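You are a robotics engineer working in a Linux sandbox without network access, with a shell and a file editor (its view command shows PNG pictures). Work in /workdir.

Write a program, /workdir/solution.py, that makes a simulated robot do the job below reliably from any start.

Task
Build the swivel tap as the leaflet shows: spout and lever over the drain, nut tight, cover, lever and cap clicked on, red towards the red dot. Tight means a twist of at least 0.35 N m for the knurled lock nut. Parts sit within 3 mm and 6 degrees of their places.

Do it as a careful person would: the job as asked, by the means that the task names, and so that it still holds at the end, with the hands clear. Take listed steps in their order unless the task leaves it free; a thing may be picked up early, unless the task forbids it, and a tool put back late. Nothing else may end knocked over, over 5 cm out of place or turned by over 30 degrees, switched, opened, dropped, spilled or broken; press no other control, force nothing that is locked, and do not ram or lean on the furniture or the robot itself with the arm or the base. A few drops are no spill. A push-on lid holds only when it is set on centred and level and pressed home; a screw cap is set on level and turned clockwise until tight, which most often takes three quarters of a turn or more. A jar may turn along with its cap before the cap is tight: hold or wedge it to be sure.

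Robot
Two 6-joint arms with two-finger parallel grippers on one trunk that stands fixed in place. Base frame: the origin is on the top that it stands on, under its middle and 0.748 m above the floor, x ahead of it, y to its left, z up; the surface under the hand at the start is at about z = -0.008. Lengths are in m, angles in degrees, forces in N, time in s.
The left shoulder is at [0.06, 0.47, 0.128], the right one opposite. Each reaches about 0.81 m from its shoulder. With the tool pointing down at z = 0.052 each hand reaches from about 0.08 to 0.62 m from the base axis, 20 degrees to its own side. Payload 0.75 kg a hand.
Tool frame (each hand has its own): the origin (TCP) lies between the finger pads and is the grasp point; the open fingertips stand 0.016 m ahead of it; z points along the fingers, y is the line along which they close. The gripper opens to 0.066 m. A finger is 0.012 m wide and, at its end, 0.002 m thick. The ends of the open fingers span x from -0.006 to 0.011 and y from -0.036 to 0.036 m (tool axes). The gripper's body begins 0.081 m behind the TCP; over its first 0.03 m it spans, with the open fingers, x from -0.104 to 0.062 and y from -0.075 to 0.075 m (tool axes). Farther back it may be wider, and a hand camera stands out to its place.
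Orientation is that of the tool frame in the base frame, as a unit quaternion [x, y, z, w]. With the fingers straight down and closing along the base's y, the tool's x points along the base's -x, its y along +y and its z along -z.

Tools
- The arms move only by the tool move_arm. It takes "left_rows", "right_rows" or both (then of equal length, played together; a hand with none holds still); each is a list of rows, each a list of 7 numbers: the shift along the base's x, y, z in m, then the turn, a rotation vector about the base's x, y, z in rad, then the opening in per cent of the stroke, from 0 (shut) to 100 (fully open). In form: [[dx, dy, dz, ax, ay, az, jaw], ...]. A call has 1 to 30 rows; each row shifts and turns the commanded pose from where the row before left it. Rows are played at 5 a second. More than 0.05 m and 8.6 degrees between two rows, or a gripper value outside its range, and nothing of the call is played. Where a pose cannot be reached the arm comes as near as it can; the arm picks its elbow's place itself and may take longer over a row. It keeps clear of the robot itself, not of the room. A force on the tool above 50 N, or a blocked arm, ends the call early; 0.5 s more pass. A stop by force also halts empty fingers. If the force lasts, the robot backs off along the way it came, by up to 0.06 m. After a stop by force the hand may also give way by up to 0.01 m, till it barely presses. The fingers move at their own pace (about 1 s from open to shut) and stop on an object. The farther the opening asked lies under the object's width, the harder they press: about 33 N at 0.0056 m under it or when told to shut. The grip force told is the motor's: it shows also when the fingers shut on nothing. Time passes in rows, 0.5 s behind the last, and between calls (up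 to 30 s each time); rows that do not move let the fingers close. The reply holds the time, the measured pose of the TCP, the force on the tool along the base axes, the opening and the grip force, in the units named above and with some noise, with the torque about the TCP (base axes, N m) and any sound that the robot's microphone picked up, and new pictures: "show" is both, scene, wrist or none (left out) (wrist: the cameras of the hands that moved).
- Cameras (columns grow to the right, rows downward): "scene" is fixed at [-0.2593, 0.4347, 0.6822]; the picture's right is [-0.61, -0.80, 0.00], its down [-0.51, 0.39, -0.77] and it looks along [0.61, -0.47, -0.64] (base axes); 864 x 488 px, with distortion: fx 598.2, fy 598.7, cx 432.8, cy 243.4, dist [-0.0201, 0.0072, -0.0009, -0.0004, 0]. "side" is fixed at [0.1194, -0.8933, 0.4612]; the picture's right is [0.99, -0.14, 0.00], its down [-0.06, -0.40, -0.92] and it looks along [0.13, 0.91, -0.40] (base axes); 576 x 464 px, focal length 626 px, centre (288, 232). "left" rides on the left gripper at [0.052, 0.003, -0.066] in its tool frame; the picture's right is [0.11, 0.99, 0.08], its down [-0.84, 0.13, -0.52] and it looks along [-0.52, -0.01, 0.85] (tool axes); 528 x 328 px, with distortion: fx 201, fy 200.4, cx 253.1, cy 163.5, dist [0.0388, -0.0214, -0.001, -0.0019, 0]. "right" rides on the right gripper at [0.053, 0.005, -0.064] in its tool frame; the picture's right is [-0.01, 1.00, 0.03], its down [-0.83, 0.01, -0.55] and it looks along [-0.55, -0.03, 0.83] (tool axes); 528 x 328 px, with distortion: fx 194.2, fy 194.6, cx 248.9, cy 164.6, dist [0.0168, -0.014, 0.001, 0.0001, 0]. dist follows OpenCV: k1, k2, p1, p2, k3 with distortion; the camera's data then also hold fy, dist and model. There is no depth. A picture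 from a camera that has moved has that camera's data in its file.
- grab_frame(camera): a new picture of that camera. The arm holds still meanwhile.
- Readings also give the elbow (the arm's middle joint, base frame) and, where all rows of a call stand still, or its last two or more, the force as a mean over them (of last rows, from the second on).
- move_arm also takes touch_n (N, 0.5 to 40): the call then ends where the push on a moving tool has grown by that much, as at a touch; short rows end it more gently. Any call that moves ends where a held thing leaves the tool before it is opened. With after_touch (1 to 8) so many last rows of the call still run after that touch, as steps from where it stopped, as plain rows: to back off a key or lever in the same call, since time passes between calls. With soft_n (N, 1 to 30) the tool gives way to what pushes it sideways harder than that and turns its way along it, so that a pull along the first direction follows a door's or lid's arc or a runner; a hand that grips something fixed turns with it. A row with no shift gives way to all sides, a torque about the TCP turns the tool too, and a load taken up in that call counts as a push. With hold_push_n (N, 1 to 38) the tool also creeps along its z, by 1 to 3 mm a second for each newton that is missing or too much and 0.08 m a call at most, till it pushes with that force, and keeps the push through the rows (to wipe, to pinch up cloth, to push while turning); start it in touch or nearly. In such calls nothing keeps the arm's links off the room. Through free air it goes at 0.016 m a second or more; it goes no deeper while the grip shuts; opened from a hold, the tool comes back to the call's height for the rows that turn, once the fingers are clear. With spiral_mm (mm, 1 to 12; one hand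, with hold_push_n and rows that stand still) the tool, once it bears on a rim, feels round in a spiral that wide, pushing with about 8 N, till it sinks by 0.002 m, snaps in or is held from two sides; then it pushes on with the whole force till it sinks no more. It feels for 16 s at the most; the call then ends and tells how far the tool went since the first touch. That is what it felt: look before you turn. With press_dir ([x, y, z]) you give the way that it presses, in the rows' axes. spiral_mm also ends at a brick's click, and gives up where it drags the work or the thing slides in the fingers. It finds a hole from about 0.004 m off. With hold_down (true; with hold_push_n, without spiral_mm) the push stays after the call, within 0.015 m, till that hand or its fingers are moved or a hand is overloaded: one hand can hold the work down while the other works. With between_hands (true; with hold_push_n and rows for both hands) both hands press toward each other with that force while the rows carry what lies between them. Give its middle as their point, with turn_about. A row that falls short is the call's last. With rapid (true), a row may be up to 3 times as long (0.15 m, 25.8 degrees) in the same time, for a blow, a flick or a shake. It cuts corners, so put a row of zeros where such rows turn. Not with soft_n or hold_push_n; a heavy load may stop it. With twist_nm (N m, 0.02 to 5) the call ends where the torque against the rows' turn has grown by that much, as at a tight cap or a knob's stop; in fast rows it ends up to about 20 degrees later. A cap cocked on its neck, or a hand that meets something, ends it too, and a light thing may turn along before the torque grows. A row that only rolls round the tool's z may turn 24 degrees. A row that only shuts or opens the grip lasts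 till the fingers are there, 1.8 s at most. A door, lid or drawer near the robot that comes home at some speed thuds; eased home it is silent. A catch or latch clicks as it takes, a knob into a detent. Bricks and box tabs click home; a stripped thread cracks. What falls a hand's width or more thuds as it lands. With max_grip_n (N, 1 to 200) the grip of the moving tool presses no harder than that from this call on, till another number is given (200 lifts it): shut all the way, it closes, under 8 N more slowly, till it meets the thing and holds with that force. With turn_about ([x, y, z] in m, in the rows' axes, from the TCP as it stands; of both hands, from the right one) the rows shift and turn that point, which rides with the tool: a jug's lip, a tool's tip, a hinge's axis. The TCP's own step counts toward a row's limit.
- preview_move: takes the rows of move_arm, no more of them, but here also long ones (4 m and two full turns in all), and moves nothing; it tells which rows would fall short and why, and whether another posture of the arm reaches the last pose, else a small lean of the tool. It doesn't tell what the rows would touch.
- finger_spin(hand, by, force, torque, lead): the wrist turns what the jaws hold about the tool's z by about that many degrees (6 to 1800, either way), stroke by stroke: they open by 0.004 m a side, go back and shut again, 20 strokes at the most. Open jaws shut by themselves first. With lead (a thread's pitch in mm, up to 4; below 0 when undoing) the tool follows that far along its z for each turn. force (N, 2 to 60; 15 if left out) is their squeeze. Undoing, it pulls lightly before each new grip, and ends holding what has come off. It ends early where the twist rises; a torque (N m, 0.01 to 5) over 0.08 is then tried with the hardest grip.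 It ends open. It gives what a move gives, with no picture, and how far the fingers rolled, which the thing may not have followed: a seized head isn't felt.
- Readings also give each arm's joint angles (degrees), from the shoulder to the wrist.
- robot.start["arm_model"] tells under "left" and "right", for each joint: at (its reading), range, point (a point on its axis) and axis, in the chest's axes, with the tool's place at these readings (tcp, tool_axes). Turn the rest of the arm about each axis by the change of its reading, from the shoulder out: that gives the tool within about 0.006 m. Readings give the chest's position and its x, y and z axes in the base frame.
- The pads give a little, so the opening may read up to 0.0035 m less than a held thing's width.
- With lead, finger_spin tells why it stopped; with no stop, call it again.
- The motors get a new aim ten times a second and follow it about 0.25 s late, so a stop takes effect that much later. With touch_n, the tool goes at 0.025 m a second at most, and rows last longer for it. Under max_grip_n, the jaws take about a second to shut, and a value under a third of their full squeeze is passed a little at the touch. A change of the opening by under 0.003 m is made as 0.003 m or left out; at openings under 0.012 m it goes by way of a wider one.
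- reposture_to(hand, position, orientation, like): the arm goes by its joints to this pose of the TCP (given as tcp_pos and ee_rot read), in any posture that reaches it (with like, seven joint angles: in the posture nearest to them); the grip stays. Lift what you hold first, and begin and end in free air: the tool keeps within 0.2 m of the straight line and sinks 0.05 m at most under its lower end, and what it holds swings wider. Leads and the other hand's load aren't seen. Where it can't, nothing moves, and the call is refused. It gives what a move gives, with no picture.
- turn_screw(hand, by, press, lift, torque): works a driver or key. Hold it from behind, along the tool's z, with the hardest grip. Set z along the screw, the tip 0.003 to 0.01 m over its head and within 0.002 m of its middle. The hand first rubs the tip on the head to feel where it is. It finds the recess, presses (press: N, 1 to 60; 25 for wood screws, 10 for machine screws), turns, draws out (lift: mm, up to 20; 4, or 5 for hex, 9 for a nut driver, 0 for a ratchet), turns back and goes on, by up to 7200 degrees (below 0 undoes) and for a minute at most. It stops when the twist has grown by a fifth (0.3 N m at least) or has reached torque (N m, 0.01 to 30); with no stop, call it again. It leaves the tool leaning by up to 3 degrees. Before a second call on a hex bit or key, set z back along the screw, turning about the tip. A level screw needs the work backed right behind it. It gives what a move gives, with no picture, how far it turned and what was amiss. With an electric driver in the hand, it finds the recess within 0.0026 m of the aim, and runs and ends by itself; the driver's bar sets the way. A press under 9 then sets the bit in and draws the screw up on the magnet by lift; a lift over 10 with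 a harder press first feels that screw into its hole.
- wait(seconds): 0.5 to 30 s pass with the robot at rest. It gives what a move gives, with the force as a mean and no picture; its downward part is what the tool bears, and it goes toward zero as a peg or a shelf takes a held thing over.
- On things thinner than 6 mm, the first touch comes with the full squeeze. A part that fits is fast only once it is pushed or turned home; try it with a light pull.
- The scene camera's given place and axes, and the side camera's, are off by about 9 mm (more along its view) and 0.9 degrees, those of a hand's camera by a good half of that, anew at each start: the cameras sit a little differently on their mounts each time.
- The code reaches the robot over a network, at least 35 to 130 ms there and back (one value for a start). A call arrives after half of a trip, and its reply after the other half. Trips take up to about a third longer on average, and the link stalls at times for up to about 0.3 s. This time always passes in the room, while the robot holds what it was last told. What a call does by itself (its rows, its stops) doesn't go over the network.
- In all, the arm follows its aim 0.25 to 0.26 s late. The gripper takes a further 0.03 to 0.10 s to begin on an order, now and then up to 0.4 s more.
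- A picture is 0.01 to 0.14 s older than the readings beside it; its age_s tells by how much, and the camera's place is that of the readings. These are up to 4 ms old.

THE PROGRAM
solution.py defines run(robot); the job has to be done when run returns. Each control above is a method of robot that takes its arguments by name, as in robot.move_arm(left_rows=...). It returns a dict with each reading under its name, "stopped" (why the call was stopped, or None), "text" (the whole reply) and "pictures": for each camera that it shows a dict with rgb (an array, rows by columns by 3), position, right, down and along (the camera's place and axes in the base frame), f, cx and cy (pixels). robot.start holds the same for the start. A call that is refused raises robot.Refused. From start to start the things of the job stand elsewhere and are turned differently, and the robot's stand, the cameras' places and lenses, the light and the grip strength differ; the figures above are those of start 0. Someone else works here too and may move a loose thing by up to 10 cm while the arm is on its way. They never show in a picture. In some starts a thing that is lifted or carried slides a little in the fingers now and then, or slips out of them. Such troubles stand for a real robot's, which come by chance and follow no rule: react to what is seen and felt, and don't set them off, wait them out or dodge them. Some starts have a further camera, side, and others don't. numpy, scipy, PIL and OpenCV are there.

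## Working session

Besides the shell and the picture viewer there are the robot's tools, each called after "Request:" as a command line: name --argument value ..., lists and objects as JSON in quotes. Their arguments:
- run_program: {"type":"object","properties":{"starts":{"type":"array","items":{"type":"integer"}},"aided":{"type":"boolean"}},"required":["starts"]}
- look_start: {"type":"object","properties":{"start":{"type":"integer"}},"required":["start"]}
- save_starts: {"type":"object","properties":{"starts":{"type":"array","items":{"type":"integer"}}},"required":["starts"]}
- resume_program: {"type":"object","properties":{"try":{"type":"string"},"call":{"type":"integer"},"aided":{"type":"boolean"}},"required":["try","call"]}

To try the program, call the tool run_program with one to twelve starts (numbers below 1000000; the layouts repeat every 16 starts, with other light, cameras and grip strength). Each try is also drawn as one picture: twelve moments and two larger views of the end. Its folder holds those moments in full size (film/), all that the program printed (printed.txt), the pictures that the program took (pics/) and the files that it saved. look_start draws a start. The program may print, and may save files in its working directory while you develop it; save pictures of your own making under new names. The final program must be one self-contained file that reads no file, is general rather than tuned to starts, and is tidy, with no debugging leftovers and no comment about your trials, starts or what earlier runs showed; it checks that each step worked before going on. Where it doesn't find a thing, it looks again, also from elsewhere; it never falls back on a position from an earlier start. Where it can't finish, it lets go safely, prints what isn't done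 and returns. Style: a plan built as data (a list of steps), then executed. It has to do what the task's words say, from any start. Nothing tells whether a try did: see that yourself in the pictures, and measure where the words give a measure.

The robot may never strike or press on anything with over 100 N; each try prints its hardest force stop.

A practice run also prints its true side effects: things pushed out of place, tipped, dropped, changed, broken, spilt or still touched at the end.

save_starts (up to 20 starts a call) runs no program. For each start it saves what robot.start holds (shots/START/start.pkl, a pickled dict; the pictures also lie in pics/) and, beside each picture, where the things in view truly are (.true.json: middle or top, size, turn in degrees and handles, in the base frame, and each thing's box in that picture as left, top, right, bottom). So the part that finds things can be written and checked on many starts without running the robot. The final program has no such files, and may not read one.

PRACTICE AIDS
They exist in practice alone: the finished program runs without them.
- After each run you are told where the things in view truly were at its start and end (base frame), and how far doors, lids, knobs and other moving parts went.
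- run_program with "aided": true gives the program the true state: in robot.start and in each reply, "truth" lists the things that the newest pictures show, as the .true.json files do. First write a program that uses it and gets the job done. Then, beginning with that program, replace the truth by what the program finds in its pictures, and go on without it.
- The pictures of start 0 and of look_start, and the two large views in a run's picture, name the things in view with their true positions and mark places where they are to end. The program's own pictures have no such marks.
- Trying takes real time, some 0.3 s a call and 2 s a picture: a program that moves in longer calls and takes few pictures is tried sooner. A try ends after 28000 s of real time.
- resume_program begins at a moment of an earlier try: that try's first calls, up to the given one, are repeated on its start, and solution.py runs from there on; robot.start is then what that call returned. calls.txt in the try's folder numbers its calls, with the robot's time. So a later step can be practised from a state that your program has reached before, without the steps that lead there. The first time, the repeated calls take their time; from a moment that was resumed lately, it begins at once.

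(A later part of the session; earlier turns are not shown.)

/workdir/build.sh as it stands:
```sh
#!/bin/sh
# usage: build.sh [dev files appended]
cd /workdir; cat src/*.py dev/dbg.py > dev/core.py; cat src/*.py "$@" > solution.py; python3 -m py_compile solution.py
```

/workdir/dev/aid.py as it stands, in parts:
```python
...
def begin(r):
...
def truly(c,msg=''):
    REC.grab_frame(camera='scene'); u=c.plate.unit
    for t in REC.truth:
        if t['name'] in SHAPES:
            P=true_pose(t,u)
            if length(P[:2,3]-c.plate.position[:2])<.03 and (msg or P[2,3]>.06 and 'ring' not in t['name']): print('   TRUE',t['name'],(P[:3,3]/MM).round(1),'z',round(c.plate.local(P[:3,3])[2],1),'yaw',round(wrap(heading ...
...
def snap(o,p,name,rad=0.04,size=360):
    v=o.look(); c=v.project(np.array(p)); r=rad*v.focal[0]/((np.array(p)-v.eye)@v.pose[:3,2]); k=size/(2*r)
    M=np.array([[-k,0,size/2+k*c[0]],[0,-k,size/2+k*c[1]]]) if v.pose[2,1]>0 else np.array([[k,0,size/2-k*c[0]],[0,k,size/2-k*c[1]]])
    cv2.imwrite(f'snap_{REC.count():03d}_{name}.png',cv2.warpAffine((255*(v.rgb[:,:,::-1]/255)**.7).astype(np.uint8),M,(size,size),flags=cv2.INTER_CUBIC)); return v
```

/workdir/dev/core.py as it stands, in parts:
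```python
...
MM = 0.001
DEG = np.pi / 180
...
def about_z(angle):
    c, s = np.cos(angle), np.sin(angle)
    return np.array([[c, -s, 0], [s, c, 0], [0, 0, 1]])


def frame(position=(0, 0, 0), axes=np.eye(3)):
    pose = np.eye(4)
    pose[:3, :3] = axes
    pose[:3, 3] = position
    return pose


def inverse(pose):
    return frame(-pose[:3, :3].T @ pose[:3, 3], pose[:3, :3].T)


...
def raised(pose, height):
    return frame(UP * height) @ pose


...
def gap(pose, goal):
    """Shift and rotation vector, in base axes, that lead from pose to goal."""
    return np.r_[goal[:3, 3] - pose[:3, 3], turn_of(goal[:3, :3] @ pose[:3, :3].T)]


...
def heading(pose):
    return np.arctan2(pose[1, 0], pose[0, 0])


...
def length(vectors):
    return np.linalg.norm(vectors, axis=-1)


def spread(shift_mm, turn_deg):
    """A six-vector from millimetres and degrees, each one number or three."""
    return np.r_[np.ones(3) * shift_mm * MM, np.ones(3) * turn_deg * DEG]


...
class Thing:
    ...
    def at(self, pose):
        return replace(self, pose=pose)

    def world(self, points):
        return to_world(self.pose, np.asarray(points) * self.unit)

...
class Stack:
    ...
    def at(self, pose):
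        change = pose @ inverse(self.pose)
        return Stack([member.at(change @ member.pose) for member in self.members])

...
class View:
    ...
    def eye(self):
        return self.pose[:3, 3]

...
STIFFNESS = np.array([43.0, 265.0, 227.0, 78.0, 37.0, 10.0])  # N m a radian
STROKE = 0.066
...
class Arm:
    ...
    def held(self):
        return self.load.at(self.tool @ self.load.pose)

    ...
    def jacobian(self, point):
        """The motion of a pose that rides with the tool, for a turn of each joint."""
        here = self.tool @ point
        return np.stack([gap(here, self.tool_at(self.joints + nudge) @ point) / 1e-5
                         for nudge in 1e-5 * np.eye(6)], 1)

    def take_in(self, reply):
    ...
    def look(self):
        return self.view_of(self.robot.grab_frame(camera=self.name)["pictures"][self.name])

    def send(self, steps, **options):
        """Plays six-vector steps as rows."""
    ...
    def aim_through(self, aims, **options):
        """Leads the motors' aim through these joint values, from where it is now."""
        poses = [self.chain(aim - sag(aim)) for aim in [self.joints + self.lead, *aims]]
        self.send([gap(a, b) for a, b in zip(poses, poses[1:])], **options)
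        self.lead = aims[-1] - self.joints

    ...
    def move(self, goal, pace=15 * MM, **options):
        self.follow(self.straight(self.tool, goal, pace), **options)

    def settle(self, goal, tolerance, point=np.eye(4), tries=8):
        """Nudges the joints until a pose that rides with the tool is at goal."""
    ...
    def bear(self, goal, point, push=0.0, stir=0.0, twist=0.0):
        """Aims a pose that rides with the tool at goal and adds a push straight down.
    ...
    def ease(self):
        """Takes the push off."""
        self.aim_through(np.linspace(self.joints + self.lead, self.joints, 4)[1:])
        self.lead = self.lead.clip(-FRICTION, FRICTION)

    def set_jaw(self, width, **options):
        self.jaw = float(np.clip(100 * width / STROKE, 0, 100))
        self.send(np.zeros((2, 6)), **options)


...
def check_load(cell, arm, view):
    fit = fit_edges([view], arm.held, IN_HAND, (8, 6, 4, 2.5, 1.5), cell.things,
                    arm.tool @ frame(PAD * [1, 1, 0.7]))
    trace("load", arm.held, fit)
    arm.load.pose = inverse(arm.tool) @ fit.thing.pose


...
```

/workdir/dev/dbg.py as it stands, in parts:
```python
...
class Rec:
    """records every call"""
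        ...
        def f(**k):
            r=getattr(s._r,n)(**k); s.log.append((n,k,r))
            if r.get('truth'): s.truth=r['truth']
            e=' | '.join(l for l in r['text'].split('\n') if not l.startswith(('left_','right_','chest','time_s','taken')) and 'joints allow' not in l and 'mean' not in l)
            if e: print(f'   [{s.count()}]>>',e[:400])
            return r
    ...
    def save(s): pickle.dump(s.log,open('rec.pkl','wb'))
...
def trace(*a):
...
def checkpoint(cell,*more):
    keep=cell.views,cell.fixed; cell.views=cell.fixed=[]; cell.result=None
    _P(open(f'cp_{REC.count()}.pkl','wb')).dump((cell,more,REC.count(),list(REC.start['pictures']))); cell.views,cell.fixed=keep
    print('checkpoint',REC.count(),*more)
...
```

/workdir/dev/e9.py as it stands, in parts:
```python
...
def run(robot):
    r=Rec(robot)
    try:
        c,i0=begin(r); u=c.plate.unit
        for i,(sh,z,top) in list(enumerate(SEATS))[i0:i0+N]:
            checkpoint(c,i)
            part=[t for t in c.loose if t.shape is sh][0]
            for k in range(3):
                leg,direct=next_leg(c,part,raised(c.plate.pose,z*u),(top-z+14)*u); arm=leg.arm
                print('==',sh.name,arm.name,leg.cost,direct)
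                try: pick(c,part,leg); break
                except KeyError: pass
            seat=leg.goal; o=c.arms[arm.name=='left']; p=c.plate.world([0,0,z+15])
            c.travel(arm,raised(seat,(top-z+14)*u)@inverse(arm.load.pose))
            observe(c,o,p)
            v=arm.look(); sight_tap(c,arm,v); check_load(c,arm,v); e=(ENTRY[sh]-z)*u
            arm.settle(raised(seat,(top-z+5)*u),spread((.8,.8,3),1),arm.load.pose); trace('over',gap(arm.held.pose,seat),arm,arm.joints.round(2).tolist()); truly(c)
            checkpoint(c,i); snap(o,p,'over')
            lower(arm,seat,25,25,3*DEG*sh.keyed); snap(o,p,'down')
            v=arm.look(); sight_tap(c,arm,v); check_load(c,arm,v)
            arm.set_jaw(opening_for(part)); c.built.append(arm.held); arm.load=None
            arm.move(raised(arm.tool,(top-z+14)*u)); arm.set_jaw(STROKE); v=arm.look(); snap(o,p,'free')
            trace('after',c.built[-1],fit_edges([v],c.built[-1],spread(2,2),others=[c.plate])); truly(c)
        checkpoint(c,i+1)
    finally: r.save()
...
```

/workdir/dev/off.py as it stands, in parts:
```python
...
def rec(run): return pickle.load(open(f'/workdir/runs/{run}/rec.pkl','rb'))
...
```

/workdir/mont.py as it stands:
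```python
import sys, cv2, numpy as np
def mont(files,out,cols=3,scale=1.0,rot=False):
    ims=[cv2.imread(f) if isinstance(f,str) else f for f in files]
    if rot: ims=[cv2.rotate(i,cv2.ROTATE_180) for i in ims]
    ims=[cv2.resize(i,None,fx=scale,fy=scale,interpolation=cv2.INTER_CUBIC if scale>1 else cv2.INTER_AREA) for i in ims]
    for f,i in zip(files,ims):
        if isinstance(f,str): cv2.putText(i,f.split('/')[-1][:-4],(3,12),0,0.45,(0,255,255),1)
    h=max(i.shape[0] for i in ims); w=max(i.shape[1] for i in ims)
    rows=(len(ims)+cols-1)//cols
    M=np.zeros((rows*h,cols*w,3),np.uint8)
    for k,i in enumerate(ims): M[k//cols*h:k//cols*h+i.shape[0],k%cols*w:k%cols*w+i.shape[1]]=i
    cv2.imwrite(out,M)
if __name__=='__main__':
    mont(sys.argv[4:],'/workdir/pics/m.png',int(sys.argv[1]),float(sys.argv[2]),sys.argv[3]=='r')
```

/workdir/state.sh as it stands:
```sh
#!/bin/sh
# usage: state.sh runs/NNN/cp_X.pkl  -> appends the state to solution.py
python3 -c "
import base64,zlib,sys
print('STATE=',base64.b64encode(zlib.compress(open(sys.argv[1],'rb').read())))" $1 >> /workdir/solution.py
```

Request:
resume_program --try "018_start10" --call 369 --aided true

```text
start 10: the program ran to its end; ended at 824 s after 48 calls; force stops 0; side effects: none; picture: runs/019_start10/film.png
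truly, at the start (base frame, m): slide ring middle [0.186, 0.22, -0.005], turned 97.0 degrees; chrome spout middle [0.416, 0.19, 0.01], turned -88.0 degrees; slide ring middle [0.348, 0.388, -0.005], turned -43.0 degrees; tap cartridge middle [0.106, -0.229, 0.02], turned 123.0 degrees; knurled lock nut middle [0.298, -0.164, -0.001], turned 41.0 degrees; dome cover middle [0.289, -0.239, 0.003], turned 167.0 degrees; tap lever middle [0.388, -0.297, 0.005], turned 77.0 degrees; index cap middle [0.2, -0.189, -0.004], turned -71.0 degrees; leaflet middle [0.594, -0.092, 0.126], turned -100.0 degrees
truly, at the end (base frame, m): slide ring middle [0.33, 0.033, 0.037], turned -114.0 degrees; chrome spout middle [0.28, 0.04, 0.059], turned -98.0 degrees; slide ring middle [0.329, 0.033, 0.083], turned 51.0 degrees; tap cartridge middle [0.328, 0.034, 0.097], turned -102.0 degrees; knurled lock nut middle [0.33, 0.034, 0.097], turned -34.0 degrees; dome cover middle [0.33, 0.033, 0.104], turned -57.0 degrees; tap lever middle [0.388, -0.297, 0.005], turned 77.0 degrees; index cap middle [0.2, -0.189, -0.004], turned -71.0 degrees; leaflet middle [0.594, -0.092, 0.126], turned -100.0 degrees
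truly, parts that move: plumbing toolbox lid turns from 0 (shut) to 105 (open) degrees: -0 at the start, -0 to -0 on the way, -0 at the end
 -0.1 0.0] 0.70/151 lean 0.1 
[374] measure cover [0.3 -0.0 -0.2 | 0.0 -0.0 -0.0] 0.79/150 lean 0.0 
[379] pick gap [0.7 0.3 0.2 | 0.1 -0.1 0.2]
[380] closed r w49.8 g31 F[-0. -1.  1.]
[382] load cover [0.3 -0.1 -0.5 | 0.2 -0.4 -2.3] 0.87/128 lean 0.2 
[387] tap plate [1.1 1.0 -0.2 | -0.1 -0.0 0.2] 0.98/53 lean 0.1 
[387] load cover [0.1 -0.0 -0.4 | -0.1 -0.3 1.9] 0.73/128 lean 0.6 true-est [ 2. -1. -1.] yaw 0 tilt 0
[389] over [0.3 0.4 -44.4 | 0.1 0.1 -0.1] r w49.4 g30 F[-4. -9. -3.] [1.1, 0.74, 0.71, -0.09, 1.55, -0.08]
   TRUE tap cartridge [329.6  33.7  69. ] z 73.6 yaw -3 tilt 0
   TRUE knurled lock nut [330.  34.  91.] z 97.2 yaw 65 tilt 0
   TRUE dome cover [330.  34. 130.] z 138.9 yaw 37 tilt 0
checkpoint 390 5
[392] down 0 0 [0.3 -1.8 -44.3 | -0.5 0.2 -0.1] r w49.4 g30 F[4. 7. 2.]
[393] down 2.35 1 [-2.6 1.7 -32.6 | 0.6 -0.1 0.3] r w49.4 g30 F[3. 8. 2.]
[394] down 0 0 [-1.9 1.2 -24.3 | 0.2 -0.1 0.3] r w49.4 g30 F[ 4.  7. -0.]
[395] down 0 0 [-1.7 0.4 -18.3 | 0.1 -0.1 0.3] r w49.4 g30 F[ 6. 12.  4.]
[396] down 0 0 [-1.9 0.1 -18.6 | -0.4 0.1 0.4] r w49.4 g30 F[5. 9. 6.]
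[397] down 2.54 1 [-1.9 0.1 -18.5 | -0.3 0.2 0.1] r w49.4 g30 F[-1. -2.  7.]
[398] down 4.92 2 [-2.0 -0.2 -18.6 | -0.5 0.2 0.2] r w49.4 g30 F[-2. -7.  6.]
[399] down 7.36 3 [-2.4 -0.8 -18.5 | -0.6 0.3 0.2] r w49.4 g29 F[ 3.  7. 16.]
[400] down 9.69 4 [-2.1 -0.3 -18.4 | -0.4 -0.0 0.3] r w49.4 g30 F[ 3.  4. 18.]
[401] down 12.1 5 [-1.7 0.2 -18.5 | -0.5 0.4 0.3] r w49.4 g30 F[ 3.  6. 17.]
[402] down 14.5 6 [-1.8 0.2 -18.5 | -0.2 -0.1 0.2] r w49.4 g30 F[ 2.  3. 21.]
[403] down 16.9 7 [-0.5 1.5 -18.4 | -0.2 -0.1 0.4] r w49.4 g30 F[ 2.  2. 16.]
[404] down 19.2 8 [-1.1 1.1 -17.0 | -0.1 -0.3 0.2] r w49.4 g30 F[ 4.  5. 27.]
[405] down 20.8 9 [-1.0 1.0 -17.1 | -0.1 -0.2 0.3] r w49.4 g29 F[-3. -6. 19.]
[406] down 23.3 10 [-1.2 1.0 -16.5 | -0.1 -0.2 0.4] r w49.4 g31 F[ 3.  6. 32.]
[407] down 25 11 [-1.5 0.4 -14.8 | -0.2 -0.3 0.3] r w49.8 g31 F[ 2.  1. 24.]
[408] down 25 0 [-1.4 0.5 -14.6 | -0.3 -0.2 0.3] r w49.8 g31 F[ 5. 10. 29.]
[411] tap plate [0.4 -0.5 0.6 | -0.1 0.0 0.1] 0.98/54 lean 0.1 
[411] load cover [0.3 -0.4 1.8 | 0.1 0.3 -1.7] 0.58/126 lean 0.7 true-est [ 1. -2. -2.] yaw 0 tilt 6
[416] after cover [1.4 0.3 -4.2 | -1.5 -0.4 0.0] 0.26/151 lean 0.8 true-est [ -2.  -4. -11.] yaw 0 tilt 10
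   TRUE tap cartridge [329.6  33.7  69. ] z 73.6 yaw -3 tilt 0
   TRUE knurled lock nut [330.  34.  90.] z 96.1 yaw 65 tilt 0
   TRUE dome cover [330.  33.  88.] z 93.9 yaw 42 tilt 10
checkpoint 417 6
```

```bash
cd /workdir && python3 mont.py 3 1.2 n runs/019_start10/snap*; head -5 runs/019_start10/printed.txt
```

```text
checkpoint 369 5
== cover right 2.232151934392746 True
[372] measure cover [1.8 1.6 0.9 | -0.1 -0.1 0.0] 0.70/151 lean 0.1 
[374] measure cover [0.3 -0.0 -0.2 | 0.0 -0.0 -0.0] 0.79/150 lean 0.0 
[379] pick gap [0.7 0.3 0.2 | 0.1 -0.1 0.2]
```

View /workdir/pics/m.png

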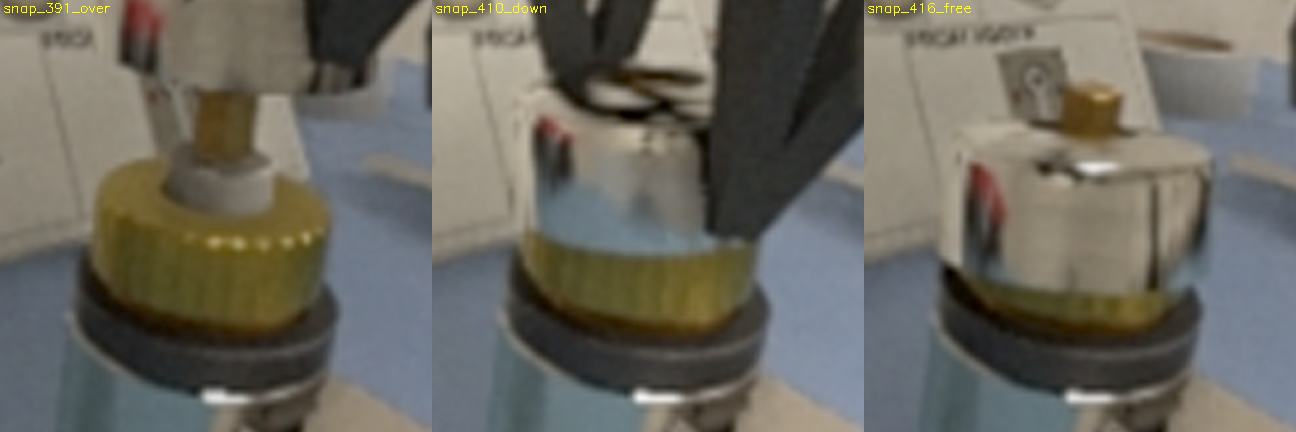

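```bash
cd /workdir && cat > dev/e10.py <<'E'
def run(robot):
    r=Rec(robot); c,i0=begin(r); arm=c.arms[1]; P=arm.load.pose
    arm.move(raised(arm.tool,0.006))
    for j,st,n in ((4,.06,8),(3,.08,8),(1,.16,10),(0,.1,10)):
        J=arm.jacobian(P)[:3,j]; p0=arm.held.position; a=0; out=[]
        for s in [-1]*n+[0]*2+[1]*(n+n//2)+[0]*2+[-1]*(n//2):
            d=np.zeros(6); d[j]=s*st*DEG; a+=s*st
            arm.aim_through([arm.joints+arm.lead+d]); m=arm.held.position-p0; q=m@J/(J@J)
            out.append('%.2f:%.2f(%.1f)'%(a,q/DEG,length(m-q*J)/MM))
        print('joint',j,'mm/deg',(J*DEG/MM).round(1),' '.join(out))
E
./build.sh dev/dbg.py dev/aid.py dev/e10.py; ./state.sh runs/019_start10/cp_390.pkl
```

```text
(no output)
```

Request:
resume_program --try "019_start10" --call 390 --aided true

```text
start 10: the program ran to its end; ended at 862 s after 125 calls; force stops 0; side effects: mx dome is still touched; picture: runs/020_start10/film.png
truly, at the start (base frame, m): slide ring middle [0.186, 0.22, -0.005], turned 97.0 degrees; chrome spout middle [0.416, 0.19, 0.01], turned -88.0 degrees; slide ring middle [0.348, 0.388, -0.005], turned -43.0 degrees; tap cartridge middle [0.106, -0.229, 0.02], turned 123.0 degrees; knurled lock nut middle [0.298, -0.164, -0.001], turned 41.0 degrees; dome cover middle [0.289, -0.239, 0.003], turned 167.0 degrees; tap lever middle [0.388, -0.297, 0.005], turned 77.0 degrees; index cap middle [0.2, -0.189, -0.004], turned -71.0 degrees; leaflet middle [0.594, -0.092, 0.126], turned -100.0 degrees
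truly, at the end (base frame, m): slide ring middle [0.33, 0.033, 0.037], turned -114.0 degrees; chrome spout middle [0.28, 0.04, 0.059], turned -98.0 degrees; slide ring middle [0.329, 0.033, 0.083], turned 51.0 degrees; tap cartridge middle [0.328, 0.034, 0.097], turned -102.0 degrees; knurled lock nut middle [0.33, 0.034, 0.097], turned -34.0 degrees; dome cover middle [0.33, 0.034, 0.144], turned -69.0 degrees; tap lever middle [0.388, -0.297, 0.005], turned 77.0 degrees; index cap middle [0.2, -0.189, -0.004], turned -71.0 degrees; leaflet middle [0.594, -0.092, 0.126], turned -100.0 degrees
truly, parts that move: plumbing toolbox lid turns from 0 (shut) to 105 (open) degrees: -0 at the start, -0 to -0 on the way, -0 at the end
joint 4 mm/deg [-1.8 -3.4 -0.6] -0.06:0.02(0.0) -0.12:0.02(0.0) -0.18:0.02(0.0) -0.24:0.02(0.0) -0.30:-0.65(1.5) -0.36:-0.64(2.1) -0.42:-0.64(2.1) -0.48:-0.48(2.2) -0.48:-0.48(2.2) -0.48:-0.48(2.2) -0.42:-0.44(2.1) -0.36:-0.44(2.1) -0.30:-0.44(2.1) -0.24:-0.44(2.1) -0.18:-0.41(2.0) -0.12:-0.41(2.0) -0.06:-0.38(3.4) 0.00:-0.40(3.4) 0.06:0.16(2.1) 0.12:0.18(2.0) 0.18:0.18(2.0) 0.24:0.18(2.0) 0.24:0.18(2.0) 0.24:0.18(2.0) 0.18:0.18(2.0) 0.12:0.18(2.0) 0.06:0.18(2.0) 0.00:0.13(1.9)
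joint 3 mm/deg [-3.4  1.8  0. ] -0.08:0.00(0.1) -0.16:0.02(2.1) -0.24:0.01(2.4) -0.32:0.04(2.7) -0.40:0.04(2.7) -0.48:0.04(2.7) -0.56:-0.41(3.1) -0.64:-0.37(3.3) -0.64:-0.37(3.3) -0.64:-0.37(3.3) -0.56:-0.37(3.3) -0.48:-0.37(3.3) -0.40:-0.37(3.3) -0.32:-0.39(3.3) -0.24:-0.38(3.2) -0.16:-0.12(3.3) -0.08:-0.10(3.6) 0.00:-0.04(3.5) 0.08:-0.07(1.8) 0.16:0.32(1.7) 0.24:0.34(1.5) 0.32:0.34(1.5) 0.32:0.34(1.5) 0.32:0.34(1.5) 0.24:0.34(1.5) 0.16:0.34(1.5) 0.08:0.34(1.5) 0.00:0.32(0.8)
joint 1 mm/deg [  0.1   0.1 -10.1] -0.16:-0.02(0.7) -0.32:0.14(1.1) -0.48:0.16(0.2) -0.64:0.14(0.8) -0.80:-0.01(0.3) -0.96:-0.01(0.8) -1.12:0.02(0.8) -1.28:-0.20(0.7) -1.44:-0.36(0.5) -1.60:-0.40(0.7) -1.60:-0.40(0.7) -1.60:-0.40(0.7) -1.44:-0.45(1.2) -1.28:-0.46(1.9) -1.12:-0.31(1.9) -0.96:-0.62(0.6) -0.80:-0.60(1.9) -0.64:-0.60(1.9) -0.48:-0.39(2.1) -0.32:-0.56(0.5) -0.16:-0.59(1.9) 0.00:-0.31(1.7) 0.16:-0.25(0.7) 0.32:-0.20(1.1) 0.48:0.15(0.5) 0.64:0.13(1.7) 0.80:0.41(1.9) 0.80:0.41(1.9) 0.80:0.41(1.9) 0.64:0.41(1.3) 0.48:0.43(0.7) 0.32:0.47(0.4) 0.16:0.63(0.8) 0.00:0.54(0.9)
joint 0 mm/deg [-8.9  4.7  0. ] -0.10:0.00(0.5) -0.20:0.00(0.7) -0.30:0.06(0.6) -0.40:-0.12(0.5) -0.50:-0.22(0.3) -0.60:-0.25(0.3) -0.70:-0.32(1.2) -0.80:-0.51(0.8) -0.90:-0.68(0.7) -1.00:-0.70(0.8) -1.00:-0.70(0.8) -1.00:-0.70(0.8) -0.90:-0.70(0.8) -0.80:-0.71(0.7) -0.70:-0.71(0.7) -0.60:-0.71(0.7) -0.50:-0.71(0.5) -0.40:-0.73(0.7) -0.30:-0.72(0.8) -0.20:-0.61(0.9) -0.10:-0.48(0.8) -0.00:-0.37(0.9) 0.10:-0.31(0.9) 0.20:-0.15(1.1) 0.30:-0.08(1.3) 0.40:-0.07(1.5) 0.50:0.03(1.6) 0.50:0.02(1.6) 0.50:0.02(1.6) 0.40:0.03(1.6) 0.30:0.03(1.6) 0.20:0.03(1.5) 0.10:0.03(1.6) 0.00:0.03(1.6)
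```

```bash
cd /workdir && cat > dev/e10.py <<'E'
def run(robot):
    r=Rec(robot); c,i0=begin(r); arm=c.arms[1]; P=arm.load.pose
    arm.move(raised(arm.tool,0.006)); print(arm.said)
    for j,st,n in ((4,.08,8),(3,.1,8)):
        q0=arm.joints.copy(); p0=arm.held.position; a=0
        for s in [0]+[-1]*n+[0]+[1]*n:
            d=np.zeros(6); d[j]=s*st*DEG; a+=s*st
            arm.aim_through([arm.joints+arm.lead+d]*8); m=arm.held.position-p0
            tau=arm.jacobian(np.eye(4)).T@np.r_[arm.force,arm.torque]
            print(j,'%.2f'%a,((arm.joints-q0)/DEG).round(2),(m/MM).round(1),(-tau/STIFFNESS/DEG).round(2))
    r.save()
E
./build.sh dev/dbg.py dev/aid.py dev/e10.py; ./state.sh runs/019_start10/cp_390.pkl
```

```text
(no output)
```

Request:
resume_program --try "019_start10" --call 390 --aided true

```text
start 10: the program ran to its end; ended at 843 s after 37 calls; force stops 0; side effects: mx dome is still touched; picture: runs/021_start10/film.png
truly, at the start (base frame, m): slide ring middle [0.186, 0.22, -0.005], turned 97.0 degrees; chrome spout middle [0.416, 0.19, 0.01], turned -88.0 degrees; slide ring middle [0.348, 0.388, -0.005], turned -43.0 degrees; tap cartridge middle [0.106, -0.229, 0.02], turned 123.0 degrees; knurled lock nut middle [0.298, -0.164, -0.001], turned 41.0 degrees; dome cover middle [0.289, -0.239, 0.003], turned 167.0 degrees; tap lever middle [0.388, -0.297, 0.005], turned 77.0 degrees; index cap middle [0.2, -0.189, -0.004], turned -71.0 degrees; leaflet middle [0.594, -0.092, 0.126], turned -100.0 degrees
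truly, at the end (base frame, m): slide ring middle [0.33, 0.033, 0.037], turned -114.0 degrees; chrome spout middle [0.28, 0.04, 0.059], turned -98.0 degrees; slide ring middle [0.329, 0.033, 0.083], turned 51.0 degrees; tap cartridge middle [0.328, 0.034, 0.097], turned -102.0 degrees; knurled lock nut middle [0.33, 0.034, 0.097], turned -34.0 degrees; dome cover middle [0.331, 0.035, 0.148], turned -69.0 degrees; tap lever middle [0.388, -0.297, 0.005], turned 77.0 degrees; index cap middle [0.2, -0.189, -0.004], turned -71.0 degrees; leaflet middle [0.594, -0.092, 0.126], turned -100.0 degrees
0.9] [-0.09  0.18  0.47 -0.05  2.49 -0.11]
4 -0.48 [ 0.   -0.19  0.65  0.05 -1.54  0.03] [ 1.6  3.5 -0.9] [ 0.21  0.11  0.4  -0.01  2.38 -0.02]
4 -0.40 [ 0.   -0.09  0.4  -0.09 -0.92  0.14] [ 1.4  1.9 -0.9] [-0.21 -0.27 -0.43 -0.08 -1.84 -0.22]
4 -0.32 [ 0.   -0.14  0.5  -0.09 -0.97  0.15] [ 1.3  1.8 -0.9] [ 0.25  0.01  0.08  0.01  0.56 -0.21]
4 -0.24 [ 0.   -0.14  0.5  -0.09 -0.97  0.15] [ 1.3  1.8 -0.9] [-0.38  0.06  0.08 -0.1   0.24  0.01]
4 -0.16 [ 0.   -0.14  0.5  -0.09 -0.97  0.15] [ 1.3  1.8 -0.9] [-0.53  0.07  0.1  -0.11  0.37  0.09]
4 -0.08 [-0.01 -0.08  0.15  0.03 -0.48  0.02] [0.6 1.2 0.3] [-0.32  0.23  0.39 -0.08  1.73 -0.08]
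4 0.00 [-0.01 -0.08  0.15  0.03 -0.48  0.02] [0.6 1.2 0.3] [-0.56  0.24  0.37 -0.12  1.51 -0.18]
3 0.00 [0. 0. 0. 0. 0. 0.] [0. 0. 0.] [ 0.32  0.22  0.35  0.04  1.45 -0.14]
3 -0.10 [0. 0. 0. 0. 0. 0.] [0. 0. 0.] [ 0.2   0.25  0.4   0.02  1.73 -0.07]
3 -0.20 [ 0.    0.08 -0.13  0.    0.05 -0.  ] [ 0.1  0.2 -0.1] [-0.29  0.2   0.19 -0.04  0.45 -0.14]
3 -0.30 [ 0.02  0.03 -0.05 -0.27  0.03  0.09] [ 0.8 -0.4 -0.1] [-0.16  0.03  0.1  -0.04  0.62  0.53]
3 -0.40 [ 0.02  0.03 -0.05 -0.27  0.03  0.09] [ 0.8 -0.4 -0.1] [-0.15  0.17  0.22 -0.04  0.84  0.42]
3 -0.50 [ 0.02  0.03 -0.05 -0.27  0.03  0.09] [ 0.8 -0.4 -0.1] [-0.3   0.04  0.08 -0.06  0.45  0.7 ]
3 -0.60 [ 0.02  0.03 -0.05 -0.27  0.03  0.09] [ 0.8 -0.4 -0.1] [-0.43  0.12  0.2  -0.1   0.92  0.41]
3 -0.70 [-0.01 -0.03  0.05 -0.42 -0.05  0.06] [ 1.5 -0.8  0.1] [0.49 0.09 0.16 0.08 0.81 0.37]
3 -0.80 [-0.01 -0.03  0.05 -0.42 -0.05  0.06] [ 1.5 -0.8  0.1] [-0.68  0.02  0.11 -0.12  0.73  0.39]
3 -0.80 [-0.01 -0.03  0.05 -0.42 -0.05  0.06] [ 1.5 -0.8  0.1] [0.36 0.15 0.21 0.05 0.85 0.13]
3 -0.70 [-0.01 -0.03  0.05 -0.42 -0.05  0.06] [ 1.5 -0.8  0.1] [-1.19  0.09  0.17 -0.24  0.86  0.41]
3 -0.60 [-0.01 -0.03  0.05 -0.42 -0.05  0.06] [ 1.5 -0.8  0.1] [-0.34  0.05  0.07 -0.05  0.37  0.35]
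3 -0.50 [-0.01 -0.03  0.05 -0.42 -0.05  0.06] [ 1.5 -0.8  0.1] [-0.36  0.11  0.17 -0.06  0.8   0.34]
3 -0.40 [ 0.02 -0.03  0.07 -0.52 -0.01  0.08] [ 1.6 -1.  -0.1] [-0.5  -0.19 -0.12 -0.1   0.03  0.59]
3 -0.30 [-0.02 -0.    0.13 -0.43 -0.16  0.15] [ 1.7 -0.7 -0.6] [-0.27  0.16  0.4  -0.04  2.14 -0.14]
3 -0.20 [-0.03  0.02  0.1  -0.43 -0.15  0.14] [ 1.8 -0.7 -0.6] [-0.42  0.02  0.16 -0.08  1.11  0.17]
3 -0.10 [ 0.03 -0.1   0.36 -0.17 -0.31  0.14] [ 0.4 -0.1 -1. ] [ 0.04  0.01  0.    0.03  0.03 -0.23]
3 -0.00 [ 0.03 -0.1   0.36 -0.17 -0.31  0.14] [ 0.4 -0.1 -1. ] [ 0.19 -0.02 -0.03  0.06 -0.07 -0.12]
```

```bash
cd /workdir && head -36 runs/021_start10/printed.txt | cut -c1-200; cat > dev/t23.py <<'E'
from off import *
L=rec('021_start10')
for n,k,r in L[1:20]: print(np.array(k['right_rows']).sum(0)[:6]*[1e3,1e3,1e3,57.3,57.3,57.3],r['right_joint angles'],r['right_tcp_pos'],r['right_ee_rot'],r['right_elbow'])
E
cd dev; python3 t23.py
```

```text
time_s: 764.3
left_tcp_pos: [0.2959, 0.0936, 0.1578]
left_ee_rot: [0.482, 0.776, -0.179, 0.365]
left_wrist_force: [1.6, 0.3, -2.8]
left_wrist_torque: [-0.1, -0.11, -0.03]
left_width: 0.0656
left_finger_force: 0.0
left_joint angles: [58.0, -5.4, 0.0, 123.4, -0.1, 14.1, -5.6]
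left_elbow: [0.076, 0.4439, 0.4318]
right_tcp_pos: [0.3338, 0.0344, 0.1539]
right_ee_rot: [-0.553, 0.829, -0.002, 0.085]
right_wrist_force: [-4.7, -10.4, -3.0]
right_wrist_torque: [0.04, -0.04, 0.09]
right_width: 0.0498
right_finger_force: 30.5
right_joint angles: [63.2, 42.9, 0.0, 38.7, -5.0, 90.0, -4.5]
right_elbow: [0.1719, -0.2489, 0.307]
right joints allow a turn about the tool's z of: [180.0, -170.0]
chest position: [-0.0002, -0.0, 0.128]
chest axes: [[1.0, 0.0, 0.0], [0.0, 1.0, 0.0], [0.0, 0.0, 1.0]]
4 0.00 [-0.   -0.04  0.07  0.   -0.03 -0.  ] [-0.  -0.1 -0. ] [-0.18 -0.27 -0.67  0.   -3.55  0.43]
4 -0.08 [-0.   -0.04  0.07  0.   -0.03 -0.  ] [-0.  -0.1 -0. ] [ 0.3  -0.21 -0.4   0.08 -1.92  0.36]
4 -0.16 [-0.   -0.04  0.07  0.   -0.03 -0.  ] [-0.  -0.1 -0. ] [ 0.09 -0.13 -0.38  0.02 -2.14  0.55]
4 -0.24 [-0.    0.05 -0.36 -0.01  0.31  0.07] [-0.  -0.1  1.4] [-0.11 -0.22 -0.68  0.03 -3.95  0.67]
4 -0.32 [ 0.03 -0.07 -0.12  0.27 -0.48  0.06] [-0.2  2.5  1.8] [-0.68  0.17  0.29 -0.11  1.31 -0.3 ]
4 -0.40 [ 0.03 -0.07 -0.12  0.27 -0.48  0.06] [-0.2  2.5  1.8] [-0.38  0.17  0.26 -0.06  1.09 -0.36]
4 -0.48 [ 0.03 -0.07 -0.12  0.27 -0.48  0.06] [-0.2  2.5  1.8] [-0.52 -0.3  -0.52 -0.05 -2.37 -0.05]
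4 -0.56 [ 0.03 -0.07 -0.12  0.27 -0.48  0.06] [-0.2  2.5  1.8] [ 0.31 -0.13 -0.38  0.1  -2.1  -0.21]
4 -0.64 [-0.01 -0.09  0.17  0.06 -1.17 -0.02] [1.7 3.5 0.6] [ 0.53  0.02  0.26  0.08  1.75 -0.04]
4 -0.64 [-0.01 -0.09  0.17  0.06 -1.17 -0.02] [1.7 3.5 0.6] [ 0.06  0.19  0.37 -0.01  1.75 -0.25]
4 -0.56 [ 0.   -0.19  0.65  0.05 -1.54  0.03] [ 1.6  3.5 -0.9] [-0.09  0.18  0.47 -0.05  2.49 -0.11]
4 -0.48 [ 0.   -0.19  0.65  0.05 -1.54  0.03] [ 1.6  3.5 -0.9] [ 0.21  0.11  0.4  -0.01  2.38 -0.02]
4 -0.40 [ 0.   -0.09  0.4  -0.09 -0.92  0.14] [ 1.4  1.9 -0.9] [-0.21 -0.27 -0.43 -0.08 -1.84 -0.22]
4 -0.32 [ 0.   -0.14  0.5  -0.09 -0.97  0.15] [ 1.3  1.8 -0.9] [ 0.25  0.01  0.08  0.01  0.56 -0.21]
4 -0.24 [ 0.   -0.14  0.5  -0.09 -0.97  0.15] [ 1.3  1.8 -0.9] [-0.38  0.06  0.08 -0.1   0.24  0.01]
4 -0.16 [ 0.   -0.14  0.5  -0.09 -0.97  0.15] [ 1.3  1.8 -0.9] [-0.53  0.07  0.1  -0.11  0.37  0.09]
[-0.247  -0.3536  6.2543 -0.0526 -0.0193 -0.0779] [63.2, 42.9, 0.0, 38.7, -5.0, 90.0, -4.5] [0.3338, 0.0344, 0.1539] [-0.553, 0.829, -0.002, 0.085] [0.1719, -0.2489, 0.307]
[0. 0. 0. 0. 0. 0.] [63.2, 42.9, 0.0, 38.7, -5.0, 90.0, -4.5] [0.3338, 0.0343, 0.1539] [-0.553, 0.829, -0.002, 0.085] [0.1719, -0.2489, 0.307]
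[ 0.1237  0.245   0.0501  0.0706 -0.037   0.0068] [63.2, 42.9, 0.0, 38.8, -5.0, 90.0, -4.5] [0.3338, 0.0343, 0.1539] [-0.553, 0.829, -0.002, 0.085] [0.1719, -0.2489, 0.307]
[ 0.1236  0.245   0.0505  0.0706 -0.037   0.0068] [63.2, 42.9, 0.0, 38.8, -5.0, 90.0, -4.5] [0.3338, 0.0343, 0.1539] [-0.553, 0.829, -0.002, 0.085] [0.1719, -0.2489, 0.307]
[ 0.1235  0.2449  0.0508  0.0706 -0.037   0.0068] [63.2, 42.9, 0.0, 38.4, -5.0, 90.3, -4.5] [0.3338, 0.0343, 0.1553] [-0.552, 0.829, -0.002, 0.085] [0.1719, -0.2489, 0.307]
[ 0.1235  0.2449  0.0512  0.0706 -0.037   0.0068] [63.2, 42.9, 0.0, 38.6, -4.7, 89.5, -4.5] [0.3336, 0.0367, 0.1555] [-0.553, 0.829, 0.003, 0.089] [0.1719, -0.2489, 0.307]
[ 0.1234  0.2448  0.0516  0.0706 -0.037   0.0068] [63.2, 42.9, 0.0, 38.6, -4.7, 89.5, -4.5] [0.3336, 0.0367, 0.1555] [-0.553, 0.829, 0.003, 0.089] [0.1719, -0.2489, 0.307]
[ 0.1234  0.2448  0.052   0.0706 -0.037   0.0068] [63.2, 42.9, 0.0, 38.5, -4.7, 89.6, -4.5] [0.3336, 0.0367, 0.1555] [-0.553, 0.829, 0.003, 0.089] [0.1719, -0.2489, 0.307]
[ 0.1233  0.2447  0.0524  0.0706 -0.037   0.0068] [63.2, 42.9, 0.0, 38.5, -4.7, 89.6, -4.5] [0.3336, 0.0367, 0.1555] [-0.553, 0.829, 0.003, 0.089] [0.1719, -0.2489, 0.307]
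[ 0.1232  0.2447  0.0528  0.0706 -0.037   0.0068] [63.2, 42.8, 0.0, 38.9, -4.9, 88.8, -4.5] [0.3353, 0.0376, 0.1544] [-0.553, 0.828, 0.003, 0.093] [0.1712, -0.2489, 0.308]
[0. 0. 0. 0. 0. 0.] [63.2, 42.8, 0.0, 38.9, -4.9, 88.8, -4.5] [0.3353, 0.0376, 0.1544] [-0.553, 0.828, 0.003, 0.093] [0.1712, -0.2489, 0.308]
[-0.1232 -0.2447 -0.0528 -0.0706  0.037  -0.0068] [63.2, 42.8, 0.0, 39.2, -4.9, 88.6, -4.5] [0.3352, 0.0376, 0.1529] [-0.553, 0.828, 0.003, 0.093] [0.1712, -0.2489, 0.308]
[-0.1233 -0.2447 -0.0524 -0.0706  0.037  -0.0068] [63.2, 42.8, 0.0, 39.2, -4.9, 88.6, -4.5] [0.3352, 0.0376, 0.1529] [-0.553, 0.828, 0.003, 0.093] [0.1712, -0.2489, 0.308]
[-0.1234 -0.2448 -0.052  -0.0706  0.037  -0.0068] [63.2, 42.9, 0.0, 39.1, -5.1, 89.1, -4.5] [0.335, 0.0361, 0.153] [-0.552, 0.829, 0.0, 0.09] [0.1721, -0.2489, 0.3072]
[-0.1234 -0.2448 -0.0516 -0.0706  0.037  -0.0068] [63.2, 42.8, 0.0, 39.1, -5.1, 89.1, -4.5] [0.3349, 0.036, 0.153] [-0.552, 0.829, 0.0, 0.09] [0.1711, -0.249, 0.308]
[-0.1235 -0.2449 -0.0512 -0.0706  0.037  -0.0068] [63.2, 42.8, 0.0, 39.1, -5.1, 89.1, -4.5] [0.3349, 0.036, 0.153] [-0.552, 0.829, 0.0, 0.09] [0.1711, -0.249, 0.308]
[-0.1235 -0.2449 -0.0508 -0.0706  0.037  -0.0068] [63.2, 42.8, 0.0, 39.1, -5.1, 89.1, -4.5] [0.3349, 0.036, 0.153] [-0.552, 0.829, 0.0, 0.09] [0.1711, -0.249, 0.308]
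[-0.1236 -0.245  -0.0505 -0.0706  0.037  -0.0068] [63.2, 42.8, 0.0, 38.9, -5.0, 89.5, -4.5] [0.3343, 0.0355, 0.1541] [-0.553, 0.829, 0.0, 0.088] [0.1711, -0.249, 0.308]
[-0.1237 -0.245  -0.0501 -0.0706  0.037  -0.0068] [63.2, 42.8, 0.0, 38.9, -5.0, 89.5, -4.5] [0.3343, 0.0355, 0.1541] [-0.553, 0.829, 0.0, 0.088] [0.1711, -0.249, 0.308]
```

```bash
cd /workdir && cat > dev/e10.py <<'E'
def run(robot):
    r=Rec(robot); c,i0=begin(r); arm=c.arms[1]; u=c.plate.unit; o=c.arms[0]; p=c.plate.world([0,0,110])
    seat=frame(c.plate.world([0,0,111.3]),about_z(heading(arm.held.pose)))
    for off in ((2.5,0),(0,2.5),(-2.5,0),(0,-2.5),(0,0)):
        g=frame(np.r_[off,3]*MM)@seat
        arm.move(g@inverse(arm.load.pose),.005); arm.settle(g,spread((.6,.6,1.5),1),arm.load.pose); trace('over',gap(seat,arm.held.pose),arm)
        try: arm.send(np.zeros((3,6)),hold_push_n=6,spiral_mm=4)
        except Blocked as e: print(e)
        trace('done',gap(seat,arm.held.pose),arm,arm.said.split('\n')[0]); snap(o,p,'down')
        arm.move(raised(arm.tool,.025),.005); trace('up',gap(seat,arm.held.pose),arm);  check_load(c,arm,arm.look())
    r.save()
E
./build.sh dev/dbg.py dev/aid.py dev/e10.py; ./state.sh runs/019_start10/cp_390.pkl
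```

```text
(no output)
```

Request:
resume_program --try "019_start10" --call 390 --aided true

```text
start 10: the program ran to its end; ended at 870 s after 49 calls; force stops 0; side effects: mx dome is still touched; picture: runs/022_start10/film.png
truly, at the start (base frame, m): slide ring middle [0.186, 0.22, -0.005], turned 97.0 degrees; chrome spout middle [0.416, 0.19, 0.01], turned -88.0 degrees; slide ring middle [0.348, 0.388, -0.005], turned -43.0 degrees; tap cartridge middle [0.106, -0.229, 0.02], turned 123.0 degrees; knurled lock nut middle [0.298, -0.164, -0.001], turned 41.0 degrees; dome cover middle [0.289, -0.239, 0.003], turned 167.0 degrees; tap lever middle [0.388, -0.297, 0.005], turned 77.0 degrees; index cap middle [0.2, -0.189, -0.004], turned -71.0 degrees; leaflet middle [0.594, -0.092, 0.126], turned -100.0 degrees
truly, at the end (base frame, m): slide ring middle [0.33, 0.033, 0.037], turned -113.0 degrees; chrome spout middle [0.28, 0.04, 0.059], turned -98.0 degrees; slide ring middle [0.329, 0.033, 0.083], turned 51.0 degrees; tap cartridge middle [0.328, 0.034, 0.097], turned -102.0 degrees; knurled lock nut middle [0.33, 0.034, 0.097], turned -34.0 degrees; dome cover middle [0.328, 0.032, 0.118], turned -72.0 degrees; tap lever middle [0.388, -0.297, 0.005], turned 77.0 degrees; index cap middle [0.2, -0.189, -0.004], turned -71.0 degrees; leaflet middle [0.594, -0.092, 0.126], turned -100.0 degrees
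r w49.8 g31 F[-5. -9. -4.]
[395] load cover [0.0 -0.2 0.7 | -0.2 -0.3 1.6] 0.82/127 lean 0.7 true-est [ 1. -2. -2.] yaw -0 tilt 1
[404] over [0.4 2.5 0.8 | -0.0 0.1 -0.2] r w49.8 g30 F[ 6. 11.  3.]
   [405]>> the right tool went since the first touch: [-0.0014, -0.0049, -0.0173] | stopped in row 3 (right hand): it sank and bears again, or is held from two sides; the commanded pose is now the measured one
stopped in row 3 (right hand): it sank and bears again, or is held from two sides; the commanded pose is now the measured one
[405] done [0.1 -0.5 -16.3 | 1.7 -0.7 0.4] r w49.8 g31 F[2. 4. 4.] time_s: 801.2
[407] up [-1.5 -2.3 1.8 | 0.8 -0.3 0.2] r w49.8 g31 F[-2. -4. -4.]
[408] load cover [0.1 0.0 -0.1 | -0.1 0.1 -0.1] 0.71/126 lean 0.8 true-est [ 1. -1. -1.] yaw -0 tilt 1
[411] over [-2.5 -0.3 3.6 | -0.1 0.1 0.1] r w49.8 g31 F[-2. -4. -2.]
   [412]>> the right tool went since the first touch: [-0.0047, -0.0013, -0.0004]
[412] done [-5.2 1.4 0.3 | 0.8 -0.8 -1.0] r w49.8 g31 F[-3. -8.  8.] time_s: 825.2
[414] up [-9.3 3.6 9.0 | -0.4 0.1 -0.6] r w49.8 g31 F[-3. -6. -2.]
[415] load cover [-0.1 -0.3 0.3 | -0.1 -0.3 1.6] 0.67/127 lean 0.5 true-est [ 1. -1. -1.] yaw -0 tilt 1
[424] over [1.3 -0.8 2.9 | 0.3 -0.3 -0.1] r w49.8 g31 F[4. 7. 3.]
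   [425]>> the right tool went since the first touch: [-0.0017, -0.0007, -0.0173] | stopped in row 3 (right hand): it sank and bears again, or is held from two sides; the commanded pose is now the measured one
stopped in row 3 (right hand): it sank and bears again, or is held from two sides; the commanded pose is now the measured one
[425] done [0.5 -0.6 -16.4 | 1.2 -0.7 -0.5] r w49.8 g31 F[1. 5. 5.] time_s: 846.2
[427] up [-1.1 -1.9 5.1 | 0.5 -0.4 -0.6] r w49.8 g31 F[-4. -6. -2.]
[428] load cover [0.2 -0.0 0.1 | -0.3 -0.2 1.3] 0.65/127 lean 0.8 true-est [ 1. -2. -2.] yaw -0 tilt 2
[435] over [-0.2 0.4 2.1 | -0.1 0.1 0.1] r w49.8 g31 F[ 2.  5. -1.]
   [436]>> the right tool went since the first touch: [-0.0019, -0.0039, -0.0167] | stopped in row 3 (right hand): it sank and bears again, or is held from two sides; the commanded pose is now the measured one
stopped in row 3 (right hand): it sank and bears again, or is held from two sides; the commanded pose is now the measured one
[436] done [0.2 -0.9 -15.8 | 1.2 -0.7 0.1] r w49.8 g31 F[1. 3. 4.] time_s: 867.1
[438] up [-1.6 -2.8 2.5 | 0.4 -0.2 0.1] r w49.8 g31 F[-2. -4. -3.]
[439] load cover [0.1 -0.0 -0.3 | 0.0 0.2 -1.0] 0.64/127 lean 0.6 true-est [ 1. -1. -3.] yaw -0 tilt 4
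```

```bash
cd /workdir && head -14 runs/022_start10/printed.txt | cut -c1-400; python3 mont.py 5 1 n runs/022_start10/snap*
```

```text
[391] over [3.0 -0.3 4.5 | -0.1 -0.1 -0.1] r w49.8 g30 F[-4. -9. -1.]
   [392]>> the right tool went since the first touch: [-0.0016, -0.0019, -0.0026] | stopped in row 3 (right hand): it sank and bears again, or is held from two sides; the commanded pose is now the measured one
stopped in row 3 (right hand): it sank and bears again, or is held from two sides; the commanded pose is now the measured one
[392] done [3.5 1.8 -0.0 | 0.6 -0.3 -0.5] r w49.8 g31 F[-1. -2.  1.] time_s: 775.5
[394] up [3.2 0.3 25.8 | 0.2 -0.4 -0.4] r w49.8 g31 F[-5. -9. -4.]
[395] load cover [0.0 -0.2 0.7 | -0.2 -0.3 1.6] 0.82/127 lean 0.7 true-est [ 1. -2. -2.] yaw -0 tilt 1
[404] over [0.4 2.5 0.8 | -0.0 0.1 -0.2] r w49.8 g30 F[ 6. 11.  3.]
   [405]>> the right tool went since the first touch: [-0.0014, -0.0049, -0.0173] | stopped in row 3 (right hand): it sank and bears again, or is held from two sides; the commanded pose is now the measured one
stopped in row 3 (right hand): it sank and bears again, or is held from two sides; the commanded pose is now the measured one
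[405] done [0.1 -0.5 -16.3 | 1.7 -0.7 0.4] r w49.8 g31 F[2. 4. 4.] time_s: 801.2
[407] up [-1.5 -2.3 1.8 | 0.8 -0.3 0.2] r w49.8 g31 F[-2. -4. -4.]
[408] load cover [0.1 0.0 -0.1 | -0.1 0.1 -0.1] 0.71/126 lean 0.8 true-est [ 1. -1. -1.] yaw -0 tilt 1
[411] over [-2.5 -0.3 3.6 | -0.1 0.1 0.1] r w49.8 g31 F[-2. -4. -2.]
   [412]>> the right tool went since the first touch: [-0.0047, -0.0013, -0.0004]
```

```bash
cd /workdir && cat > dev/e10.py <<'E'
_run=run
def run(robot):
    global begin
    r=Rec(robot); c,i0=begin(r); arm=c.arms[1]; u=c.plate.unit; o=c.arms[0]; p=c.plate.world([0,0,110]); r.n0=405
    for a in c.arms: a.take_in(robot.start); a.lead*=0
    seat=frame(c.plate.world([0,0,92]),about_z(heading(arm.held.pose)))
    for push in range(0,28,3):
        arm.bear(raised(seat,-.001),arm.load.pose,push); trace(push,gap(seat,arm.held.pose),arm)
        if 'click' in arm.said: print(arm.said); break
    arm.ease(); snap(o,p,'down'); check_load(c,arm,arm.look())
    arm.set_jaw(STROKE); c.built.append(arm.load.at(seat)); arm.load=None; arm.move(raised(arm.tool,.05)); snap(o,p,'free'); truly(c)
    checkpoint(c,6); r.save()
E
./build.sh dev/dbg.py dev/aid.py dev/e9.py dev/e10.py; ./state.sh runs/019_start10/cp_390.pkl
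```

```text
(no output)
```

Request:
resume_program --try "022_start10" --call 405 --aided true

```text
start 10: the program ran to its end; ended at 816 s after 17 calls; force stops 0; side effects: none; picture: runs/023_start10/film.png
truly, at the start (base frame, m): slide ring middle [0.186, 0.22, -0.005], turned 97.0 degrees; chrome spout middle [0.416, 0.19, 0.01], turned -88.0 degrees; slide ring middle [0.348, 0.388, -0.005], turned -43.0 degrees; tap cartridge middle [0.106, -0.229, 0.02], turned 123.0 degrees; knurled lock nut middle [0.298, -0.164, -0.001], turned 41.0 degrees; dome cover middle [0.289, -0.239, 0.003], turned 167.0 degrees; tap lever middle [0.388, -0.297, 0.005], turned 77.0 degrees; index cap middle [0.2, -0.189, -0.004], turned -71.0 degrees; leaflet middle [0.594, -0.092, 0.126], turned -100.0 degrees
truly, at the end (base frame, m): slide ring middle [0.33, 0.033, 0.037], turned -113.0 degrees; chrome spout middle [0.28, 0.04, 0.059], turned -97.0 degrees; slide ring middle [0.329, 0.034, 0.083], turned 51.0 degrees; tap cartridge middle [0.328, 0.034, 0.097], turned -102.0 degrees; knurled lock nut middle [0.33, 0.034, 0.097], turned -34.0 degrees; dome cover middle [0.33, 0.034, 0.098], turned -70.0 degrees; tap lever middle [0.388, -0.297, 0.005], turned 77.0 degrees; index cap middle [0.2, -0.189, -0.004], turned -71.0 degrees; leaflet middle [0.594, -0.092, 0.126], turned -100.0 degrees
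[406] 0 [0.1 -0.5 1.5 | 0.3 -0.0 -0.3] r w49.8 g31 F[ -5. -11.   1.]
[407] 3 [0.2 -0.6 1.5 | 0.2 -0.1 -0.3] r w49.8 g31 F[-4. -9.  3.]
[408] 6 [0.1 -0.9 1.2 | -0.0 -0.1 -0.2] r w49.8 g32 F[ 0.  0. 10.]
   [409]>> heard: snap
[409] 9 [-0.1 -0.7 0.0 | -0.1 -0.1 -0.0] r w49.8 g31 F[ 0.  2. 13.]
[410] 12 [-0.0 -0.7 0.1 | 0.1 -0.1 -0.0] r w49.8 g30 F[-1. -2. 14.]
[411] 15 [0.0 -0.8 0.1 | -0.1 -0.1 -0.0] r w49.8 g30 F[-1. -3. 15.]
[412] 18 [-0.1 -0.9 0.1 | -0.1 -0.1 -0.0] r w49.8 g31 F[-0. -2. 18.]
[413] 21 [-0.0 -0.9 0.2 | -0.0 0.1 0.0] r w49.8 g31 F[-1. -2. 20.]
[414] 24 [0.0 -1.0 0.1 | -0.1 -0.1 -0.0] r w49.8 g30 F[ 2.  3. 25.]
[415] 27 [0.1 -1.0 0.2 | -0.3 0.1 0.0] r w49.8 g31 F[-3. -6. 23.]
[418] load cover [-0.1 0.0 0.4 | 0.3 0.5 -3.2] 0.68/92 lean 0.6 true-est [ 2. -1. -1.] yaw 0 tilt 0
   TRUE tap cartridge [329.6  33.7  69. ] z 73.6 yaw -3 tilt 0
   TRUE knurled lock nut [330.  34.  90.] z 96.1 yaw 65 tilt 0
   TRUE dome cover [330.  34.  86.] z 91.8 yaw 29 tilt 0
checkpoint 422 6
```

```bash
cd /workdir && sed -i 's/lower(arm,seat,25,25,3\*DEG\*sh.keyed)/lower(arm,seat,15,15,3*DEG*sh.keyed)/' dev/e9.py; ./build.sh dev/dbg.py dev/aid.py dev/e9.py; ./state.sh runs/023_start10/cp_422.pkl
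```

```text
(no output)
```

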